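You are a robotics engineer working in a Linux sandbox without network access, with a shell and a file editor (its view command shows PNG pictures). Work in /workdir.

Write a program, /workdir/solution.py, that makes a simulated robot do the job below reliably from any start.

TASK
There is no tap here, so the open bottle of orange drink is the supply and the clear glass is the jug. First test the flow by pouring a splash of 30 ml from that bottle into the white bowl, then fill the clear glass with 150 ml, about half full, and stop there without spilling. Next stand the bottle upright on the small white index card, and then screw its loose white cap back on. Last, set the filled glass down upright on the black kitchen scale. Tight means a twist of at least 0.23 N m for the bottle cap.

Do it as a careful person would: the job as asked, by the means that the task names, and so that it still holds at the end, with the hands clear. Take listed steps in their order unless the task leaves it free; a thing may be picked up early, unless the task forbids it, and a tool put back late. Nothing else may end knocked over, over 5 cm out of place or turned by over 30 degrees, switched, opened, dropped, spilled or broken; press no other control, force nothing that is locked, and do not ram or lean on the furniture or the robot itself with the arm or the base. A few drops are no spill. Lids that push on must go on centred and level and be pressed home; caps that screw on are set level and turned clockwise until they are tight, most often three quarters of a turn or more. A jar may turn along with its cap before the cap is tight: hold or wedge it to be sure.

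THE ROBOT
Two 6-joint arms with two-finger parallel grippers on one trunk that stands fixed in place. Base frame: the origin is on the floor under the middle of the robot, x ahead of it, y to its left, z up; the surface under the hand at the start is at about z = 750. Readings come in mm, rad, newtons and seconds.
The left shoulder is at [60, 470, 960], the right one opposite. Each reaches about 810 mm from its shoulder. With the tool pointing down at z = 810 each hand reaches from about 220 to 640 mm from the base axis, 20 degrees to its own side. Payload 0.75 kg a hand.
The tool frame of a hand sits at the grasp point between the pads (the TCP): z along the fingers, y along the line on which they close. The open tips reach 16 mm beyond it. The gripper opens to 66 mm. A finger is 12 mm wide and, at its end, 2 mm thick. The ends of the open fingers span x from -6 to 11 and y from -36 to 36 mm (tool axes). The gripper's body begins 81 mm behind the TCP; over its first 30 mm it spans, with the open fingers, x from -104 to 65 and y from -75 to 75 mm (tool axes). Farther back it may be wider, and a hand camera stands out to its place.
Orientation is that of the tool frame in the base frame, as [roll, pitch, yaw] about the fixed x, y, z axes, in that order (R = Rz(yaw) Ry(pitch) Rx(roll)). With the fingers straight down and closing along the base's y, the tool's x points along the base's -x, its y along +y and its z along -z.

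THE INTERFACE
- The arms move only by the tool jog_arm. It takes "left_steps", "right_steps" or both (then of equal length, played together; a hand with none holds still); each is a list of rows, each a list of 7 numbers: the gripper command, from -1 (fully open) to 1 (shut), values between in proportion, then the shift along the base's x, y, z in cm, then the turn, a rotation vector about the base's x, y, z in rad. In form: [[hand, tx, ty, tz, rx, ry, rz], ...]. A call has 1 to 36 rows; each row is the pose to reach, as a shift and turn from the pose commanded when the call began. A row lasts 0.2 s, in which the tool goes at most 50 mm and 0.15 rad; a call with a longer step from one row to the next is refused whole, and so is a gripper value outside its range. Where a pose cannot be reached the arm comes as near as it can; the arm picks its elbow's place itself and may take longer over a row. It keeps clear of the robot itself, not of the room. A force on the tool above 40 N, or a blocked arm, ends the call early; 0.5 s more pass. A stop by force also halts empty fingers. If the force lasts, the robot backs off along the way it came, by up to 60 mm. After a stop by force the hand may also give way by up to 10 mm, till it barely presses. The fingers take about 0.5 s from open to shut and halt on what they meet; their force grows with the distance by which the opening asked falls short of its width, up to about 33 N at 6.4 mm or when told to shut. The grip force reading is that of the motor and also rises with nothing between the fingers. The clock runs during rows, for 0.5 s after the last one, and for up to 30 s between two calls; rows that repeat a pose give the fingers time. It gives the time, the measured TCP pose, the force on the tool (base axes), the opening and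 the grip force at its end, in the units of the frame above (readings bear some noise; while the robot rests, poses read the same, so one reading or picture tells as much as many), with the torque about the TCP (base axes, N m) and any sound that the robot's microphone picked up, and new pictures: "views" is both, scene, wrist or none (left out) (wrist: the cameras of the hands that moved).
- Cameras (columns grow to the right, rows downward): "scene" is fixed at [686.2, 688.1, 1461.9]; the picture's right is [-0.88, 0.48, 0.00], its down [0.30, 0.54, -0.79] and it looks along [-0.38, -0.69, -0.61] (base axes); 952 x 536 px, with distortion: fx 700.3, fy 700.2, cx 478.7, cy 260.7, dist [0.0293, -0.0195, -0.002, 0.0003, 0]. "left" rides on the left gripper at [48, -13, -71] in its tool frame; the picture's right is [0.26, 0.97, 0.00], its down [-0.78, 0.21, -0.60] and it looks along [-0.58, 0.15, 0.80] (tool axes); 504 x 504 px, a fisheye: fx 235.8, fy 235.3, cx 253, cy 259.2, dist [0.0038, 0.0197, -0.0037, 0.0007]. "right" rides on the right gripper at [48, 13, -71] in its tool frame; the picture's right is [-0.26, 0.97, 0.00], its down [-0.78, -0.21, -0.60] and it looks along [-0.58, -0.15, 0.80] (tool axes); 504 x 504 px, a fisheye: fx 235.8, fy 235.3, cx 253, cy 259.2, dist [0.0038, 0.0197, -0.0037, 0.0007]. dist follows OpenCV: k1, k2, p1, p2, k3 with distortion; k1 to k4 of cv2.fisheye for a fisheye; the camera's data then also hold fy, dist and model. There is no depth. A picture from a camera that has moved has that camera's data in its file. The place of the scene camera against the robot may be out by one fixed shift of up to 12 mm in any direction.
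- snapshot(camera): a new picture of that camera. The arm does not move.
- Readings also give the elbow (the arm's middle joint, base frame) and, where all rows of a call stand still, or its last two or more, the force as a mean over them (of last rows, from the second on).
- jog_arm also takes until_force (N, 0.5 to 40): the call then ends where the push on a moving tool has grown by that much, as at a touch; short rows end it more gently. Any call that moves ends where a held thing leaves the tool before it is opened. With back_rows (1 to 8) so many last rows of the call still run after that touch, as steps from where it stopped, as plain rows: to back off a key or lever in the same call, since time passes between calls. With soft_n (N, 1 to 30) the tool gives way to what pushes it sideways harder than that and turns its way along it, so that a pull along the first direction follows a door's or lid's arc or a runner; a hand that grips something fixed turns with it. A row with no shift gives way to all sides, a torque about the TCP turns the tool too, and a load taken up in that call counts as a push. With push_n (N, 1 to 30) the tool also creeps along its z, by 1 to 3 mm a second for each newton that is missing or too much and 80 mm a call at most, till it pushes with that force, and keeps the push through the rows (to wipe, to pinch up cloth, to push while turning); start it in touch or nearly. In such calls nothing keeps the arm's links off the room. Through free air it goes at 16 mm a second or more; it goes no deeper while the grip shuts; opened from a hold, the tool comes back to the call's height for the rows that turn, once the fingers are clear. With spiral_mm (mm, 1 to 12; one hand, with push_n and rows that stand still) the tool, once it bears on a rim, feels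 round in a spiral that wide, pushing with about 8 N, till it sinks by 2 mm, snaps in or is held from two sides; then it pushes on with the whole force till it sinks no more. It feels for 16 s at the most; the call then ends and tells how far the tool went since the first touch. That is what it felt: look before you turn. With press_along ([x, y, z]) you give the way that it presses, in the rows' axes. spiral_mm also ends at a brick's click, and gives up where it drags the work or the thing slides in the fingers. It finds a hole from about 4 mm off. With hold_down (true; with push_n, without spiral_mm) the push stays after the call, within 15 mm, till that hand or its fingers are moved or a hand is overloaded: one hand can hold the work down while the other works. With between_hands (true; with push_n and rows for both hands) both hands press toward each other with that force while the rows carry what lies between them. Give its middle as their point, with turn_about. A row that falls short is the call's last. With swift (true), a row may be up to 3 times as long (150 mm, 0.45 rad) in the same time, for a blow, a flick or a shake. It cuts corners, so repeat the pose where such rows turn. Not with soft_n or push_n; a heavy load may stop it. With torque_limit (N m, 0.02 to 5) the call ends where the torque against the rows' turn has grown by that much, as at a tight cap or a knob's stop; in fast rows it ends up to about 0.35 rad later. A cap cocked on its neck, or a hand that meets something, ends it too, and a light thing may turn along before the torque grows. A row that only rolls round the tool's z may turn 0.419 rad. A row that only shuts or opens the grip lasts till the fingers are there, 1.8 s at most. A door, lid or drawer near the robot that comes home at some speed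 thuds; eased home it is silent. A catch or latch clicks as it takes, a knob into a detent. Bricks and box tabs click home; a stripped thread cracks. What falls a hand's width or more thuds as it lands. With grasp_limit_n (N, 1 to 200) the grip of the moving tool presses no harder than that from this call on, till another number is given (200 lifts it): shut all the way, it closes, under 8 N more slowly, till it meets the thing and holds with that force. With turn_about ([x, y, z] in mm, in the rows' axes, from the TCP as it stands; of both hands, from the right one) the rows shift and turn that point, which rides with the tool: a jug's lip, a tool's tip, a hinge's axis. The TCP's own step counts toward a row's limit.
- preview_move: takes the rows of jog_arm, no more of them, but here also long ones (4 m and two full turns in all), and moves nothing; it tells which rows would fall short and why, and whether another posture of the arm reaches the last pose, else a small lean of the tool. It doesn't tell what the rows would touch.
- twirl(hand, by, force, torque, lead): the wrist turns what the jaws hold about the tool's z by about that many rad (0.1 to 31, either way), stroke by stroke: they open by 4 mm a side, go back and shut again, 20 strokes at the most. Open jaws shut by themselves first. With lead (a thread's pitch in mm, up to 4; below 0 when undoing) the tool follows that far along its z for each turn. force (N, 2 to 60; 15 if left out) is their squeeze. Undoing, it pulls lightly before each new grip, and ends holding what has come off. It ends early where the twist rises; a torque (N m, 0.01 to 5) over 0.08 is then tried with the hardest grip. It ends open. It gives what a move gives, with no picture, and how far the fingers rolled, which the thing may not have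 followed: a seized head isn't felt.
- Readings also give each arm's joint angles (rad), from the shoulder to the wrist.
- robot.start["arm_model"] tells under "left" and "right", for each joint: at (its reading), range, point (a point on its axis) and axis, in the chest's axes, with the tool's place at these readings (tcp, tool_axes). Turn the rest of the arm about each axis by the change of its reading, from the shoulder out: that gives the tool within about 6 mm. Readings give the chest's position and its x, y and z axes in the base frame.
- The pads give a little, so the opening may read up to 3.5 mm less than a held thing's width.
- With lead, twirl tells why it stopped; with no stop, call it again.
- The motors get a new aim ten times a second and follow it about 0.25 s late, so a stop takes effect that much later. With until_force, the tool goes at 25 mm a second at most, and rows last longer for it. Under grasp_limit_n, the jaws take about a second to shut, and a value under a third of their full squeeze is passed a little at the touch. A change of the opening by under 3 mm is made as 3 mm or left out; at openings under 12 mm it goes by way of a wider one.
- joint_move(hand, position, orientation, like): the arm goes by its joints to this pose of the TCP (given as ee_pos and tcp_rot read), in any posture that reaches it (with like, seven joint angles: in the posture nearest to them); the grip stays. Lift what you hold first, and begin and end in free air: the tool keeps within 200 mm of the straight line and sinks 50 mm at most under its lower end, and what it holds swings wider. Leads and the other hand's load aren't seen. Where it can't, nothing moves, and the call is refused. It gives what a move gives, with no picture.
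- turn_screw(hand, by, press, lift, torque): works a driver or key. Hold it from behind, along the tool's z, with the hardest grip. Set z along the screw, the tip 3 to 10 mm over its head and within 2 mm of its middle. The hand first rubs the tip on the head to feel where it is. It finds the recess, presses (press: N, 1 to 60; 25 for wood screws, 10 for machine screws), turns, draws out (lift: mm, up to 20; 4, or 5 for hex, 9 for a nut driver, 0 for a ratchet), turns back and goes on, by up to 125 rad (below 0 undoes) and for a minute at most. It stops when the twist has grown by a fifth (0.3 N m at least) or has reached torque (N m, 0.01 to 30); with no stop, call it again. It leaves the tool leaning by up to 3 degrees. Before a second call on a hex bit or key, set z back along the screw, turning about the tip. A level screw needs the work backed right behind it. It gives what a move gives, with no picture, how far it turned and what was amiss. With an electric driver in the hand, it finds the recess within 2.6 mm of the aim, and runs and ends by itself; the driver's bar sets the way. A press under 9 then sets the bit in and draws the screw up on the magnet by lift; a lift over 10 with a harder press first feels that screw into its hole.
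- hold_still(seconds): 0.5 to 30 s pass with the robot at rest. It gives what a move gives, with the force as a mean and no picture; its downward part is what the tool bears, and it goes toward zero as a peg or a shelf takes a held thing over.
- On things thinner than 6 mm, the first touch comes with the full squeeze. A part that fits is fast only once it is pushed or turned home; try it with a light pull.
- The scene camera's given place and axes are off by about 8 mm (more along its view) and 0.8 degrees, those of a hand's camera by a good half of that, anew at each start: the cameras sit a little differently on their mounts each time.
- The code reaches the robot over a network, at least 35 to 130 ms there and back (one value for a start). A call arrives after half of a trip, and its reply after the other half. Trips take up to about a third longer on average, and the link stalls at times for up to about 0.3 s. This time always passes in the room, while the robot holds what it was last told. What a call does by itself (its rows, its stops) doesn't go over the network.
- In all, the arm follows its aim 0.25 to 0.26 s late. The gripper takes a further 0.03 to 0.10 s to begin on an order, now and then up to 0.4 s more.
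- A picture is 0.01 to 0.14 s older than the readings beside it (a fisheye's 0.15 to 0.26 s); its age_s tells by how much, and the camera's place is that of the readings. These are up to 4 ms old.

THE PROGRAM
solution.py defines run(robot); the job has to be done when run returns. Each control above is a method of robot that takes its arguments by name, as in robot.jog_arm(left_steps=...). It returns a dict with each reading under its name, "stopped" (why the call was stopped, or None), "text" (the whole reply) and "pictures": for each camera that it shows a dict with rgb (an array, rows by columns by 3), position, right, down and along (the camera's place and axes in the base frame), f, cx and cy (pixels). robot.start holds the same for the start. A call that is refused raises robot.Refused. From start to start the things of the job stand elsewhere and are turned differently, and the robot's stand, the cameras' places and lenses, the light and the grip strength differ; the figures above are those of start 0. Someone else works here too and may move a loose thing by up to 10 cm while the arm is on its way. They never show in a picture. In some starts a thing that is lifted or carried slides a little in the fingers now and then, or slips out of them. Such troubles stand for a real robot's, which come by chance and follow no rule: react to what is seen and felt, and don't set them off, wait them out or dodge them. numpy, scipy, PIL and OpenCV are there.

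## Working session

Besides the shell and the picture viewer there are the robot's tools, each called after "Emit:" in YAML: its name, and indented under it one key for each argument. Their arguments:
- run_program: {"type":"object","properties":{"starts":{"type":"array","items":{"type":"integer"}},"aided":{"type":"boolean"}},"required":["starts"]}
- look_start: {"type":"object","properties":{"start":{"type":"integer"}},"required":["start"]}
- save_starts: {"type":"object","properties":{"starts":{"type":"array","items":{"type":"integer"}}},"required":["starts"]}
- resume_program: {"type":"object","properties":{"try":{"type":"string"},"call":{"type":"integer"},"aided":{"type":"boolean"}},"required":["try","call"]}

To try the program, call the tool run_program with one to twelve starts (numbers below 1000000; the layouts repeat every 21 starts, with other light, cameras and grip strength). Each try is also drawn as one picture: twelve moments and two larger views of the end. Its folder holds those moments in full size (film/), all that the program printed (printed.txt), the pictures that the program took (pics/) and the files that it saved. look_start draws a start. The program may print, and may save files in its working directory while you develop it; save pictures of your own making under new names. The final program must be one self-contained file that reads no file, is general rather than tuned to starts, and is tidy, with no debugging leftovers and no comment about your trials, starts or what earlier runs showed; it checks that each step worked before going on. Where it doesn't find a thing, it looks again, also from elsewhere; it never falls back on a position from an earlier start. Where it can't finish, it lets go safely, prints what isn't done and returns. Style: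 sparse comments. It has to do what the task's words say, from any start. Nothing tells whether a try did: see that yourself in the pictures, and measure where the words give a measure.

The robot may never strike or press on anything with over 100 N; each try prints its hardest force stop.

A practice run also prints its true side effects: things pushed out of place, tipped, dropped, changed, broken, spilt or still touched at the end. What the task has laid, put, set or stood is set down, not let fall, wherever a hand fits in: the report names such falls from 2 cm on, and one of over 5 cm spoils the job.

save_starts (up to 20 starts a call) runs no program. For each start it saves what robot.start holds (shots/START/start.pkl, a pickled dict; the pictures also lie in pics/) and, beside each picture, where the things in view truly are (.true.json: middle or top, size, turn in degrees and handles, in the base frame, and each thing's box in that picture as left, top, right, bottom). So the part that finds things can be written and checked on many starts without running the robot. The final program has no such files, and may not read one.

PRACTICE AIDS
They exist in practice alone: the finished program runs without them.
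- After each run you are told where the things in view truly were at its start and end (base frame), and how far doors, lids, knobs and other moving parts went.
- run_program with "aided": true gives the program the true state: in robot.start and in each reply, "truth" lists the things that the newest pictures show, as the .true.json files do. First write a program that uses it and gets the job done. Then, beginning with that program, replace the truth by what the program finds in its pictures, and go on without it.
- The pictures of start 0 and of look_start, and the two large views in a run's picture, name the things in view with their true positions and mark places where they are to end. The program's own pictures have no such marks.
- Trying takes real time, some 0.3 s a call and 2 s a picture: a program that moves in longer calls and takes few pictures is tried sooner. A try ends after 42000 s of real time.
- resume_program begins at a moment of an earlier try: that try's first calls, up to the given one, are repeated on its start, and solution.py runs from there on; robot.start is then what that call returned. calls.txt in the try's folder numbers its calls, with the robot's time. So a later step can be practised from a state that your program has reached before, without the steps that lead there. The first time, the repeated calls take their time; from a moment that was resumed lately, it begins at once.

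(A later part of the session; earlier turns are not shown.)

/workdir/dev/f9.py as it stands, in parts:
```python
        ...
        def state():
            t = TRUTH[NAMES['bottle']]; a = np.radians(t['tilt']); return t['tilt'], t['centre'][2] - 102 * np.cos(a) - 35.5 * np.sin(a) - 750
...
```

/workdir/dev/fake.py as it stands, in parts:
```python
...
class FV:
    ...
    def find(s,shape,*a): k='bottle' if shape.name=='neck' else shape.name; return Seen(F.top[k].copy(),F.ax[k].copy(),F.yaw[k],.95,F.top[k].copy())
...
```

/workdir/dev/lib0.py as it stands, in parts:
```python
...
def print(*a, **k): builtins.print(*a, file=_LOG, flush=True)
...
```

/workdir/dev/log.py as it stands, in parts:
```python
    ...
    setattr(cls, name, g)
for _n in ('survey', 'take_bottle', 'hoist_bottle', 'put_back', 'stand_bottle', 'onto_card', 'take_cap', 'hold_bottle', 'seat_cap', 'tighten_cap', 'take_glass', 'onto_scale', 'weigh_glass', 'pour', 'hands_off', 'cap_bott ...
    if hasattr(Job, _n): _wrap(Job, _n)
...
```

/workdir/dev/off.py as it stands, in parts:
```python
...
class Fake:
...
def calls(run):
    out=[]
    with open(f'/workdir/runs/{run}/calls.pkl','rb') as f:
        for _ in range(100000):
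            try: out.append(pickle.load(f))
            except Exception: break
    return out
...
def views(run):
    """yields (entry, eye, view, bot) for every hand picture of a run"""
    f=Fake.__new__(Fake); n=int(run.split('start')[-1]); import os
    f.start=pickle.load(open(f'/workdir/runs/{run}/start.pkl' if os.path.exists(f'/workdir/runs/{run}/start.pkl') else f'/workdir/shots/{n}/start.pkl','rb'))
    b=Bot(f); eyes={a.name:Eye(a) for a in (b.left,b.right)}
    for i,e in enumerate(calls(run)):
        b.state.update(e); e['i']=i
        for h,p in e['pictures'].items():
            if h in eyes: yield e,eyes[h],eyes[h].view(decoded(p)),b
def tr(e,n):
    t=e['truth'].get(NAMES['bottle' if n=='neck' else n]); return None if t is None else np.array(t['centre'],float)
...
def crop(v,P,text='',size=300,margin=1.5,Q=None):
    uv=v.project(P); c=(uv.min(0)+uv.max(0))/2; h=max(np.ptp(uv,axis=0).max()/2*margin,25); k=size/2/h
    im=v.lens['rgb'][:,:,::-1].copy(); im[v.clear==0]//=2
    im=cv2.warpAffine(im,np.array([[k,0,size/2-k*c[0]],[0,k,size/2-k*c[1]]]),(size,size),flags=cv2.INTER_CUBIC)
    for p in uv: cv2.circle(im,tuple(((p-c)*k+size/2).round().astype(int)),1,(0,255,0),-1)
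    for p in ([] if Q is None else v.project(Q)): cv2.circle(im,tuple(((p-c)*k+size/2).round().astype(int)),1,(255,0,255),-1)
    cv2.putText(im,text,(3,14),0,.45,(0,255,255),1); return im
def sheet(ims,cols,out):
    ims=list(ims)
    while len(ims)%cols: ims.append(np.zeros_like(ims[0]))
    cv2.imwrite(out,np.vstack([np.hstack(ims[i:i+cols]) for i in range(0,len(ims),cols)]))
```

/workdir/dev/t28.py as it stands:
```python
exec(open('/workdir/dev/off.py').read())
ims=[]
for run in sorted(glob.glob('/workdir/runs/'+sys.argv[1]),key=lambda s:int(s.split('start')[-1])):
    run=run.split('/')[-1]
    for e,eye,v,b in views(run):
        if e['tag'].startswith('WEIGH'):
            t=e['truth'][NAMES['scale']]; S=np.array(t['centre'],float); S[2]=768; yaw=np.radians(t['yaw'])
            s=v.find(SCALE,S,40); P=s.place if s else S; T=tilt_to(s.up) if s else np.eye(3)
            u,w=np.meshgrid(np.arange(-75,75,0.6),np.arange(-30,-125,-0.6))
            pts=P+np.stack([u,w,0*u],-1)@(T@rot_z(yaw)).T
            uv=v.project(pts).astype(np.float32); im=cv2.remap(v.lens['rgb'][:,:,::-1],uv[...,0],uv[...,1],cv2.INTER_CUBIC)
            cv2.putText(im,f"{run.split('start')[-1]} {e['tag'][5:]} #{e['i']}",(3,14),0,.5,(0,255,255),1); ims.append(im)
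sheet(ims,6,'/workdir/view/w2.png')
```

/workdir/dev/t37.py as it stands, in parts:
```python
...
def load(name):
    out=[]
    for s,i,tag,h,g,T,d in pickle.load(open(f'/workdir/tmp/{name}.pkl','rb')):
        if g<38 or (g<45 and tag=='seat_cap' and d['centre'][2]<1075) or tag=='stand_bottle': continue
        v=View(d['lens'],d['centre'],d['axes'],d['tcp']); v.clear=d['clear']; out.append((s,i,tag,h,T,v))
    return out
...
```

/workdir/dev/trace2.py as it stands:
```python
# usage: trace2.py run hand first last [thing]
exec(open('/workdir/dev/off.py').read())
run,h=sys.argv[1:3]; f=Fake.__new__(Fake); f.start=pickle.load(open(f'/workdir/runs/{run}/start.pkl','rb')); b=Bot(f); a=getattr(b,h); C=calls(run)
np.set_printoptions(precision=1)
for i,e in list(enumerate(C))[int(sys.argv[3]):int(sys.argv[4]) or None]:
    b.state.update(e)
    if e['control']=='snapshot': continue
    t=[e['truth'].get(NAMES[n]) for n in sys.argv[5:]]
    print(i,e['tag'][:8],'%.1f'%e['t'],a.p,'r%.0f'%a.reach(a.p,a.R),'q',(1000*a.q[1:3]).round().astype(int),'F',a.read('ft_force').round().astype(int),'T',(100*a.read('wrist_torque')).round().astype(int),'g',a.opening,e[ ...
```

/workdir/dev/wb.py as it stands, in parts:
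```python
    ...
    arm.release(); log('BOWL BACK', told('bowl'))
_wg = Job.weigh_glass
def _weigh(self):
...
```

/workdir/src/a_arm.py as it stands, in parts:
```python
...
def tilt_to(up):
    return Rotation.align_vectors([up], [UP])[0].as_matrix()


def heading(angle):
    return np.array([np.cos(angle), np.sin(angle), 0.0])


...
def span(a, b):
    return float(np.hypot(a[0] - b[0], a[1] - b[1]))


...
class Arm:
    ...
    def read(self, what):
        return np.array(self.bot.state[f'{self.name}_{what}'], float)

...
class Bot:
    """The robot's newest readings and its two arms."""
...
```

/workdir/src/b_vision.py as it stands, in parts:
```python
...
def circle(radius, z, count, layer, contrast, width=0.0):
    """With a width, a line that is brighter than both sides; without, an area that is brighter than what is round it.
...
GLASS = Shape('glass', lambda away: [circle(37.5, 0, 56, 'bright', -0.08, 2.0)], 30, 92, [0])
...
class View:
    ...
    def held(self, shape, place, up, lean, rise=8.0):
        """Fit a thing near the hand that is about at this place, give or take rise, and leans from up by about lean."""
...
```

Emit:
run_program:
  starts: [0,2,5]
  aided: true

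```text
start 0: the program ran to its end; ended at 195 s after 117 calls; force stops 0; side effects: none; picture: runs/026_start0/film.png
truly, at the start (base frame, mm): sports drink bottle middle [488.0, 10.0, 852.0], turned -11.0 degrees; cereal bowl middle [384.0, 306.0, 784.0], turned 13.0 degrees; tumbler middle [500.0, 110.0, 796.0], turned 180.0 degrees; index card middle [471.0, -206.0, 751.0], turned 90.0 degrees; kitchen scale middle [314.0, 36.0, 759.0], turned 92.0 degrees; bottle cap middle [380.0, -90.0, 757.0], turned -90.0 degrees; kitchen scale tare button middle [398.0, 94.0, 769.0], slid to -0.0 (shut 0.0, open 2.0)
truly, at the end (base frame, mm): sports drink bottle middle [488.0, 10.0, 852.0], turned -11.0 degrees; cereal bowl middle [389.0, 308.0, 784.0], turned 3.0 degrees; tumbler middle [310.0, 24.0, 814.0], turned 168.0 degrees; index card middle [471.0, -206.0, 751.0], turned 90.0 degrees; kitchen scale middle [314.0, 36.0, 759.0], turned 92.0 degrees; shaker lid middle [626.0, 286.0, 831.0], turned -52.0 degrees; pepper dial middle [626.0, 286.0, 830.0], turned to 90.0 degrees (shut 0.0, open 90.0); paracord offcut middle [521.0, -406.0, 752.0]; shaker lid middle [656.0, 248.0, 831.0], turned -70.0 degrees; salt dial middle [657.0, 248.0, 830.0], turned to 0.0 degrees (shut 0.0, open 90.0); pepper shaker middle [626.0, 286.0, 791.0], turned -52.0 degrees; salt shaker middle [656.0, 248.0, 791.0], turned -70.0 degrees; black plunger middle [574.0, -621.0, 756.0], slid to -0.0 (shut 0.0, open 4.0); paracord middle [603.0, -265.0, 753.0]; cord lock middle [585.0, -619.0, 756.0], turned -75.0 degrees; paracord middle [580.0, 203.0, 753.0]
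truly, parts that move: kitchen scale tare button slides from 0 (shut) to 2 (open) mm: -0 at the start, -0 to -0 on the way, -0 at the end; black plunger slides from 0 (shut) to 4 (open) mm: -0 at the start, -0 to -0 on the way, -0 at the end; pepper dial turns from 0 (shut) to 90 (open) degrees: 90 at the start, 90 to 90 on the way, 90 at the end; salt dial turns from 0 (shut) to 90 (open) degrees: 0 at the start, 0 to 0 on the way, 0 at the end; left sunglasses arm turns from 0 (shut) to 82 (open) degrees: -0 at the start, -0 to -0 on the way, -0 at the end; right sunglasses arm turns from 0 (shut) to 90 (open) degrees: 0 at the start, 0 to 0 on the way, 0 at the end

start 2: the program ran to its end; ended at 205 s after 115 calls; force stops 0; side effects: none; picture: runs/026_start2/film.png
truly, at the start (base frame, mm): sports drink bottle middle [493.0, -27.0, 852.0], turned 30.0 degrees; cereal bowl middle [347.0, 347.0, 784.0], turned -168.0 degrees; tumbler middle [488.0, 177.0, 796.0], turned -16.0 degrees; index card middle [496.0, -176.0, 751.0], turned -75.0 degrees; kitchen scale middle [340.0, 73.0, 759.0], turned 0.0 degrees; bottle cap middle [380.0, -90.0, 757.0], turned -90.0 degrees; kitchen scale tare button middle [395.0, -13.0, 769.0], slid to -0.0 (shut 0.0, open 2.0)
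truly, at the end (base frame, mm): sports drink bottle middle [493.0, -27.0, 852.0], turned 30.0 degrees; cereal bowl middle [354.0, 348.0, 784.0], turned -173.0 degrees; tumbler middle [336.0, 72.0, 814.0], turned -34.0 degrees; index card middle [496.0, -176.0, 751.0], turned -75.0 degrees; kitchen scale middle [340.0, 73.0, 759.0], turned 0.0 degrees; shaker lid middle [626.0, 286.0, 831.0], turned -52.0 degrees; pepper dial middle [626.0, 286.0, 830.0], turned to 90.0 degrees (shut 0.0, open 90.0); paracord offcut middle [521.0, -406.0, 752.0]; shaker lid middle [656.0, 248.0, 831.0], turned -70.0 degrees; salt dial middle [657.0, 248.0, 830.0], turned to 0.0 degrees (shut 0.0, open 90.0); pepper shaker middle [626.0, 286.0, 791.0], turned -52.0 degrees; salt shaker middle [656.0, 248.0, 791.0], turned -70.0 degrees; black plunger middle [574.0, -621.0, 756.0], slid to -0.0 (shut 0.0, open 4.0); cord lock middle [585.0, -619.0, 756.0], turned -75.0 degrees; paracord middle [603.0, -265.0, 753.0]; paracord middle [580.0, 203.0, 753.0]
truly, parts that move: kitchen scale tare button slides from 0 (shut) to 2 (open) mm: -0 at the start, -0 to -0 on the way, -0 at the end; black plunger slides from 0 (shut) to 4 (open) mm: -0 at the start, -0 to -0 on the way, -0 at the end; pepper dial turns from 0 (shut) to 90 (open) degrees: 90 at the start, 90 to 90 on the way, 90 at the end; salt dial turns from 0 (shut) to 90 (open) degrees: 0 at the start, 0 to 0 on the way, 0 at the end; left sunglasses arm turns from 0 (shut) to 82 (open) degrees: -0 at the start, -0 to -0 on the way, -0 at the end; right sunglasses arm turns from 0 (shut) to 90 (open) degrees: 0 at the start, 0 to 0 on the way, 0 at the end

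start 5: the program ran to its end; ended at 209 s after 127 calls; force stops 0; side effects: none; picture: runs/026_start5/film.png
truly, at the start (base frame, mm): sports drink bottle middle [505.0, -25.0, 852.0], turned -94.0 degrees; cereal bowl middle [436.0, 287.0, 784.0], turned 77.0 degrees; tumbler middle [481.0, 66.0, 796.0], turned 179.0 degrees; index card middle [501.0, -176.0, 751.0], turned -88.0 degrees; kitchen scale middle [289.0, 66.0, 759.0], turned 177.0 degrees; bottle cap middle [380.0, -90.0, 757.0], turned -90.0 degrees; kitchen scale tare button middle [239.0, 155.0, 769.0], slid to -0.0 (shut 0.0, open 2.0); shaker lid middle [626.0, 286.0, 831.0], turned -52.0 degrees; pepper dial middle [626.0, 286.0, 830.0], turned to 90.0 degrees (shut 0.0, open 90.0); paracord middle [580.0, 203.0, 753.0]; paracord middle [603.0, -265.0, 753.0]; shaker lid middle [656.0, 248.0, 831.0], turned -70.0 degrees; salt dial middle [657.0, 248.0, 830.0], turned to 0.0 degrees (shut 0.0, open 90.0); paracord offcut middle [521.0, -406.0, 752.0]
truly, at the end (base frame, mm): sports drink bottle middle [505.0, -25.0, 852.0], turned -94.0 degrees; cereal bowl middle [395.0, 340.0, 784.0], turned 78.0 degrees; tumbler middle [292.0, 57.0, 814.0], turned 174.0 degrees; index card middle [501.0, -176.0, 751.0], turned -88.0 degrees; kitchen scale middle [289.0, 66.0, 759.0], turned 177.0 degrees; shaker lid middle [626.0, 286.0, 831.0], turned -52.0 degrees; pepper dial middle [626.0, 286.0, 830.0], turned to 90.0 degrees (shut 0.0, open 90.0); paracord offcut middle [521.0, -406.0, 752.0]; shaker lid middle [656.0, 248.0, 831.0], turned -70.0 degrees; salt dial middle [657.0, 248.0, 830.0], turned to 0.0 degrees (shut 0.0, open 90.0); pepper shaker middle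 [626.0, 286.0, 791.0], turned -52.0 degrees; salt shaker middle [656.0, 248.0, 791.0], turned -70.0 degrees; cord lock middle [585.0, -619.0, 756.0], turned -75.0 degrees; paracord middle [603.0, -265.0, 753.0]; paracord middle [580.0, 203.0, 753.0]; candle lid middle [750.0, -350.0, 791.0], turned -90.0 degrees
truly, parts that move: kitchen scale tare button slides from 0 (shut) to 2 (open) mm: -0 at the start, -0 to -0 on the way, -0 at the end; pepper dial turns from 0 (shut) to 90 (open) degrees: 90 at the start, 90 to 90 on the way, 90 at the end; salt dial turns from 0 (shut) to 90 (open) degrees: 0 at the start, 0 to 0 on the way, 0 at the end; left sunglasses arm turns from 0 (shut) to 82 (open) degrees: -0 at the start, -0 to -0 on the way, -0 at the end; right sunglasses arm turns from 0 (shut) to 90 (open) degrees: 0 at the start, 0 to 0 on the way, 0 at the end; gas lever slides from 0 (shut) to 3 (open) mm: -0 at the start, -0 to -0 on the way, -0 at the end; spark wheel turns from 0 (shut) to 360 (open) degrees: 0 at the start, 0 to 0 on the way, 0 at the end
```

```bash
cd /workdir; grep -h "BOWL\|TROUBLE\|Error" runs/026*/log.txt; python3 dev/t28.py '026*'
```

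```text
BOWL ON SCALE bowl[281,35,802]y-23t0 scale[314,36,759]y92t0
BOWL BACK bowl[389,308,784]y3t0
BOWL ON SCALE bowl[330,91,802]y158t0 scale[340,73,759]y0t0
BOWL BACK bowl[354,348,784]y-173t0
BOWL ON SCALE bowl[392,325,784]y76t0 scale[289,66,759]y177t0
BOWL BACK bowl[395,340,784]y78t0
```

View /workdir/view/w2.png

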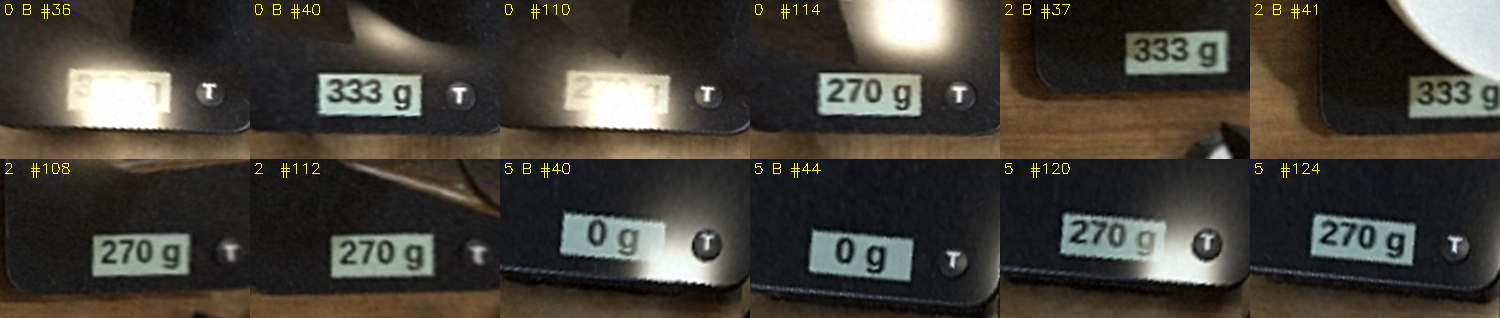

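```bash
cd /workdir; python3 dev/trace2.py 026_start5 left 8 30 bowl | cut -c1-170; grep -n "find wb" runs/026_start5/log.txt
```

```text
8 wb 18.2 [ 400.6  358.7 1001.2] r402 q [ -93 1888] F [15 -6  3] T [ 2 38  8] g 36.1 0.0  [436, 287, 784] y77 t0
9 wb 19.4 [409.1 356.4 980.4] r401 q [ -37 1894] F [-1  0  5] T [-6 22 -1] g 36.1 0.0  [436, 287, 784] y77 t0
11 wb 21.3 [427.6 354.6 883.1] r377 q [ 164 1997] F [3 1 6] T [ 7 34  8] g 36.1 0.1  [436, 287, 784] y77 t0
13 wb 23.1 [425.1 354.6 853.8] r366 q [ 216 2042] F [ 2 -1  6] T [ 8 34  8] g 36.1 0.0  [392, 324, 784] y77 t0
14 wb 25.1 [423.9 353.6 813.3] r356 q [ 305 2084] F [ 2 -1  8] T [12 30 13] g 35.8 0.2  [392, 325, 784] y76 t0
15 wb 26.7 [423.6 353.7 812.5] r356 q [ 307 2084] F [ 0 -1  5] T [12  2 -4] g 0.0 25.8  [392, 325, 784] y76 t0
16 wb 30.1 [425.4 352.6 941.8] r394 q [  54 1925] F [  0   0 -10] T [ -4 -36  -7] g 0.0 25.3  [392, 325, 784] y76 t0
17 wb 34.8 [306.3 120.1 945.3] r437 q [ 190 1728] F [-7 14 -3] T [-30  -7  -5] g 0.0 25.9  [392, 325, 784] y76 t0
18 wb 37.6 [306.  118.7 853.4] r408 q [ 332 1861] F [ 3 -3  6] T [31 22  9] g 0.0 26.0  [392, 325, 784] y76 t0
19 wb 38.6 [305.9 118.9 849.4] r407 q [ 339 1866] F [ 1 -3  6] T [26 23  8] g 0.0 25.7  [392, 325, 784] y76 t0
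20 wb 39.6 [305.9 118.8 845.9] r406 q [ 346 1869] F [ 2 -3  6] T [24 25  9] g 0.0 25.8  [392, 325, 784] y76 t0
21 wb 40.6 [305.7 118.8 841.9] r405 q [ 353 1874] F [ 2 -3  6] T [29 24  9] g 0.0 26.1  [392, 325, 784] y76 t0
22 wb 41.6 [306.  118.9 837.5] r405 q [ 363 1876] F [ 2 -3  6] T [28 27  7] g 0.0 26.2  [392, 325, 784] y76 t0
23 wb 42.6 [305.8 119.1 833.7] r404 q [ 370 1880] F [ 1 -3  6] T [28 25  9] g 0.0 26.0  [392, 325, 784] y76 t0
24 wb 43.6 [305.9 118.6 829.9] r404 q [ 379 1881] F [ 2 -2  6] T [29 22 10] g 0.0 25.8  [392, 325, 784] y76 t0
25 wb 44.6 [306.  118.8 825. ] r403 q [ 389 1885] F [ 1 -2  6] T [30 20 10] g 0.0 25.9  [392, 325, 784] y76 t0
26 wb 45.6 [305.6 119.6 821.1] r402 q [ 396 1890] F [ 2 -3  7] T [28 22 15] g 0.0 25.5  [392, 325, 784] y76 t0
27 wb 46.6 [306.2 118.4 817.6] r402 q [ 405 1890] F [ 2 -2  5] T [24 23 11] g 0.0 25.6  [392, 325, 784] y76 t0
28 wb 47.6 [306.  119.2 813.1] r401 q [ 415 1892] F [ 0 -1  6] T [29 20 14] g 0.0 25.9  [392, 325, 784] y76 t0
29 wb 48.6 [305.8 119.4 809.2] r400 q [ 422 1897] F [ 1 -4  6] T [30 20 12] g 0.0 26.1  [392, 325, 784] y76 t0
6:  find wb bowl 0.97 [437.7 287.1 820.1] up [-0.5 -3.4] d 2.83
7:  find wb bowl 0.94 [435.3 286.1 819.4] up [-0.6 -3.2] d 2.69
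```

```bash
cd /workdir; grep -h -A1 "set_opening\[0\].*glass" runs/02[346]*/log.txt | grep -v "^--" | cut -c1-130 | head -24; grep -l "gauge B" runs/*/log.txt | tr '\n' ' '; cat > dev/t70.py <<'E'
exec(open('/workdir/dev/off.py').read())
# when was a thing moved by someone: the distance of the nearest hand
for run in sys.argv[1:]:
    f=Fake.__new__(Fake); f.start=pickle.load(open(f'/workdir/runs/{run}/start.pkl','rb')); b=Bot(f); last={}; prev=None
    for e in calls(run):
        b.state.update(e)
        for n in ('bowl','glass','card','scale'):
            c=tr(e,n)
            if c is None: continue
            if n in last and span(c,last[n])>30 and e['tag'] not in('onto_scale','take_glass','draw_card','weigh_glass'):
                print(run,n,e['tag'],e['t'],round(span(c,last[n])),'L',(b.left.p-last[n]).round(),'R',(b.right.p-last[n]).round(),'before L',(prev[0]-last[n]).round(),'R',(prev[1]-last[n]).round())
            last[n]=c
        prev=b.left.p,b.right.p
E
python3 dev/t70.py $(cd runs; ls -d 02[2345]_*) 2>&1 | tail -20
```

```text
set_opening[0]  683.6 l [515.2  53.9 818.7] F [-5, 4, 8] Tz -0.2 g 9.0 glass[501,20,804]y-4t18
  held take_glass glass 0.38 at [ 18.8  35.6 -23.2] axis [ 35.3  -2.  -45.1]
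set_opening[0]  719.7 l [537.3  53.3 833.8] F [1, 0, 11] Tz -0.28 g 8.4 glass[525,14,801]y-1t11
  held take_glass glass 0.78 at [  9.8  32.2 -13.1] axis [ 35.4  -1.9 -45. ]
set_opening[0]  640.5 l [500.  131.5 827.7] F [-1, 0, 7] Tz -0.01 g 3.9 glass[494,97,798]y108t3
  held take_glass glass 0.73 at [ 10.9  34.1 -14.8] axis [ 14.8  -4.2 -55.2]
set_opening[0]  461.4 l [510.1 172.  829.3] F [2, -2, 8] Tz 0.05 g 4.4 glass[501,133,797]y-135t2
  held take_glass glass 0.8 at [  9.2  34.9 -13.5] axis [  9.5  -2.1 -56.5]
set_opening[0]  535.9 l [496.  218.4 828.6] F [6, -4, 7] Tz 0.04 g 3.0 glass[491,179,797]y-13t2
  held take_glass glass 0.72 at [  8.2  34.4 -12.8] axis [ 12.4  -2.1 -55.9]
set_opening[0]  516.9 l [511.9 229.6 825.8] F [15, -10, 0] Tz 0.02 g 4.5 glass[508,192,796]y80t1
  held take_glass glass 0.84 at [  9.5  35.1 -15.1] axis [  9.8  -2.6 -56.4]
set_opening[0]  884.0 l [505.4 149.1 831.8] F [3, -3, 4] Tz -0.05 g 4.1 glass[508,111,797]y-170t1
  held take_glass glass 0.77 at [  9.9  35.4 -11.2] axis [ 10.5  -1.2 -56.3]
set_opening[0]  740.4 l [529.9 119.  831.9] F [18, -13, 1] Tz -0.06 g 3.4 glass[522,81,796]y9t1
  held take_glass glass 0.77 at [  8.9  34.7 -12.1] axis [ 14.4  -2.5 -55.4]
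set_opening[0]  800.6 l [560.7 109.3 842.1] F [-9, 8, 4] Tz -0.01 g 5.6 glass[559,81,798]y-78t3
  held take_glass glass 0.85 at [ 6.8 35.3 -0.4] axis [ 34.7  -1.6 -45.6]
set_opening[0]  837.1 l [544.8 179.  833.7] F [-4, 2, 5] Tz -0.03 g 2.9 glass[548,139,797]y22t1
  held take_glass glass 0.78 at [ 9.2 34.8 -8.9] axis [ 10.4  -2.4 -56.3]
set_opening[0]  136.9 l [508.7 150.6 832.2] F [-2, 0, 6] Tz 0.02 g 4.1 glass[511,110,798]y-165t4
  held take_glass glass 0.78 at [ 10.7  34.8 -11.1] axis [ 10.4  -2.7 -56.3]
set_opening[0]  147.9 l [500.3 215.8 829.5] F [-7, 5, 2] Tz -0.08 g 4.0 glass[495,178,796]y-7t0
  held take_glass glass 0.71 at [  7.9  35.5 -11.1] axis [ 11.8  -1.5 -56. ]
runs/021_start1/log.txt runs/021_start25/log.txt runs/021_start32/log.txt runs/021_start36/log.txt runs/021_start41/log.txt runs/021_start43/log.txt runs/021_start49/log.txt runs/021_start54/log.txt runs/021_start56/log.txt runs/022_start0/log.txt runs/022_start1/log.txt runs/022_start11/log.txt runs/022_start12/log.txt runs/022_start25/log.txt runs/022_start36/log.txt runs/022_start41/log.txt runs/022_start45/log.txt runs/022_start7/log.txt runs/022_start9/log.txt runs/023_start0/log.txt runs/023_start1/log.txt runs/023_start12/log.txt runs/023_start19/log.txt runs/023_start2/log.txt runs/023_start25/log.txt runs/023_start36/log.txt runs/023_start4/log.txt runs/023_start41/log.txt runs/023_start45/log.txt runs/023_start7/log.txt runs/023_start9/log.txt runs/024_start0/log.txt runs/024_start1/log.txt runs/024_start11/log.txt runs/024_start12/log.txt runs/024_start19/log.txt runs/024_start2/log.txt runs/024_start20/log.txt runs/024_start25/log.txt runs/024_start4/log.txt runs/024_start7/log.txt runs/024_start8/log.txt runs/024_start9/log.txt 022_start45 bowl pour 61.0 38 L [-26.  20. 253.] R [  85.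 -787.  320.] before L [-28.  20. 165.] R [  85. -787.  320.]
023_start0 glass pour 107.3 93 L [  7.  19. 262.] R [ -49. -105.  209.] before L [  8.  19. 263.] R [-34. -91.  12.]
023_start9 glass watch_glass 109.1 76 L [-46.  83. 178.] R [-34. -93.  64.] before L [-46.  83. 179.] R [-31. -56. 181.]
024_start9 glass watch_glass 110.6 57 L [-48.  81. 181.] R [-35. -93.  76.] before L [-48.  81. 182.] R [-32. -56. 178.]
```

```bash
cd /workdir; for f in runs/02[34]*/log.txt; do grep "find pour bowl" $f | head -1 | awk '{printf "%s ", $NF}'; done; echo; for f in runs/02[34]*/log.txt; do grep "find pour glass" $f | head -1 | awk '{printf "%s ", $NF}'; done; echo; for f in runs/*/log.txt; do echo $f $(grep "real minutes" $f | awk '{print $3}'); done | awk '$2>45' | tr '\n' ';'
```

```text
15.48 24.45 28.89 24.07 11.38 33.17 11.73 35.46 32.45 26.97 60.08 33.52 15.32 21.99 12.99 28.58 21.57 11.08 36.57 35.9 34.98 2.25 14.27 35.47 
12.41 23.38 37.32 2.83 12.63 35.56 7.37 31.05 26.16 7.59 38.86 12.0 21.53 8.66 36.97 3.03 12.76 28.41 33.47 29.63 7.46 27.05 38.44 
runs/021_start1/log.txt 122.9;runs/021_start25/log.txt 145.83;runs/021_start32/log.txt 150.0;runs/021_start36/log.txt 135.64;runs/021_start41/log.txt 148.16;runs/021_start43/log.txt 55.47;runs/021_start49/log.txt 150.0;runs/021_start54/log.txt 127.08;runs/021_start56/log.txt 150.0;
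```

```bash
cd /workdir; cat > dev/t71.py <<'E'
exec(open('/workdir/dev/off.py').read())
# side view of the glass: rim score where it is, and where it is not
ims=[]
for run in sys.argv[1:]:
    V=[(e,v,eye.arm.R) for e,eye,v,b in views(run) if e['tag']=='watch_glass' and eye.arm.name=='right']
    for (e0,v0,_),(e,v,R) in zip(V,V[1:]):
        if v.tcp[2]>830 or v0.tcp[2]<900: continue
        s=v0.find(GLASS,tr(e0,'glass'),55); place=v.tcp+tilt_to(s.up)@(s.level-v.tcp); r=v.held(GLASS,place,s.up,.01)
        out=[]
        for d in (35,70):
            for a in np.arange(6)*np.pi/3:
                P=place+d*heading(a); x=v.held(GLASS,P,s.up,.01); out.append('%.2f/%d'%(x.score,span(x.place,P)))
        print(run,'moved %d'%span(tr(e0,'glass'),tr(e,'glass')),'%.2f/%d'%(r.score,span(r.place,place)),'|',*out,flush=True)
        ims.append(crop(v,np.vstack([r.place+circle(37.5,0,56,None,0).points,r.place+[[0,0,-92]]]),run[2:],250))
sheet(ims,6,'/workdir/view/%s.png'%sys.argv[1])
E
(python3 dev/t71.py $(cd runs; ls -d 023_*) > tmp/a.txt 2>&1 &); python3 dev/t71.py $(cd runs; ls -d 024_*) > tmp/b.txt 2>&1; sleep 8; cat tmp/a.txt tmp/b.txt
```

```text
023_start0 moved 0 0.59/2 | 0.35/17 0.59/13 0.38/19 0.33/24 0.58/20 0.35/20 0.18/10 0.45/27 0.28/7 0.29/7 0.23/13 0.18/12
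023_start1 moved 0 0.54/2 | 0.51/23 0.64/20 0.58/31 0.46/24 0.42/8 0.40/12 0.40/44 0.63/23 0.28/22 0.38/9 0.31/15 0.17/19
023_start12 moved 0 0.54/11 | 0.51/19 0.51/18 0.31/31 0.17/10 0.54/25 0.34/22 0.36/17 0.43/34 0.20/1 0.21/8 0.21/6 0.14/3
023_start19 moved 0 0.49/9 | 0.44/27 0.53/39 0.53/41 0.49/33 0.26/18 0.43/21 0.18/5 0.31/7 0.22/2 0.34/7 0.25/21 0.18/7
023_start2 moved 0 0.49/5 | 0.49/30 0.48/18 0.29/2 0.47/28 0.45/10 0.27/17 0.48/14 0.51/49 0.31/20 0.24/1 0.23/6 0.13/6
023_start25 moved 0 0.64/5 | 0.64/28 0.64/26 0.27/5 0.29/27 0.43/11 0.52/30 0.16/4 0.65/56 0.23/11 0.38/5 0.23/24 0.20/15
023_start36 moved 0 0.63/3 | 0.58/26 0.64/33 0.37/3 0.54/32 0.56/3 0.61/31 0.17/14 0.44/17 0.38/30 0.37/2 0.20/9 0.15/10
023_start4 moved 0 0.29/3 | 0.30/21 0.29/24 0.20/3 0.19/12 0.22/6 0.23/13 0.24/14 0.36/8 0.20/4 0.36/6 0.19/12 0.22/10
023_start41 moved 0 0.43/8 | 0.45/18 0.42/17 0.37/37 0.28/31 0.33/5 0.39/23 0.28/7 0.23/4 0.19/5 0.10/8 0.14/3 0.21/9
023_start7 moved 0 0.53/10 | 0.57/35 0.57/18 0.45/23 0.38/27 0.40/5 0.23/18 0.28/5 0.45/7 0.23/12 0.31/16 0.14/8 0.13/8
024_start0 moved 0 0.55/3 | 0.48/28 0.53/12 0.42/18 0.56/30 0.56/18 0.29/13 0.14/3 0.39/8 0.31/10 0.30/4 0.25/5 0.17/13
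024_start1 moved 0 0.56/2 | 0.45/22 0.62/29 0.64/32 0.48/23 0.47/9 0.37/16 0.38/44 0.50/20 0.34/1 0.36/9 0.22/13 0.17/17
024_start11 moved 0 0.57/9 | 0.58/24 0.62/25 0.58/40 0.49/28 0.48/3 0.48/23 0.20/20 0.60/50 0.29/10 0.38/1 0.27/9 0.19/14
024_start12 moved 0 0.53/7 | 0.49/21 0.52/33 0.41/37 0.32/32 0.52/24 0.54/26 0.19/2 0.28/23 0.15/2 0.24/7 0.21/5 0.17/8
024_start19 moved 0 0.51/12 | 0.54/35 0.53/40 0.53/44 0.38/32 0.30/10 0.43/23 0.20/11 0.34/61 0.31/5 0.25/6 0.25/13 0.17/13
024_start2 moved 0 0.46/5 | 0.25/18 0.53/15 0.42/29 0.21/11 0.32/6 0.22/11 0.36/1 0.36/18 0.28/25 0.22/0 0.18/9 0.12/5
024_start20 moved 0 0.54/1 | 0.50/26 0.48/7 0.47/32 0.49/25 0.52/19 0.25/19 0.19/6 0.26/18 0.15/4 0.36/6 0.24/7 0.12/14
024_start25 moved 0 0.62/5 | 0.63/31 0.63/27 0.57/36 0.34/23 0.44/13 0.54/32 0.17/8 0.62/59 0.25/7 0.35/6 0.22/22 0.18/17
024_start4 moved 0 0.47/7 | 0.52/31 0.53/28 0.28/24 0.24/18 0.40/20 0.46/31 0.16/4 0.43/54 0.22/10 0.36/6 0.24/14 0.17/16
024_start7 moved 0 0.53/11 | 0.57/37 0.58/19 0.56/22 0.36/23 0.40/6 0.15/16 0.29/4 0.45/8 0.21/18 0.18/7 0.17/12 0.13/10
024_start8 moved 0 0.58/8 | 0.52/28 0.31/20 0.25/20 0.24/24 0.58/41 0.58/38 0.11/1 0.34/8 0.20/11 0.41/18 0.13/1 0.08/17
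024_start9 moved 77 0.27/3 | 0.14/12 0.35/10 0.39/5 0.31/4 0.21/3 0.14/7 0.01/0 0.22/5 0.27/20 0.36/4 0.21/4 0.01/2
024_start9 moved 0 0.43/8 | 0.30/23 0.44/10 0.45/24 0.22/7 0.32/16 0.22/18 0.14/7 0.42/7 0.31/8 0.33/10 0.21/9 0.14/12
```

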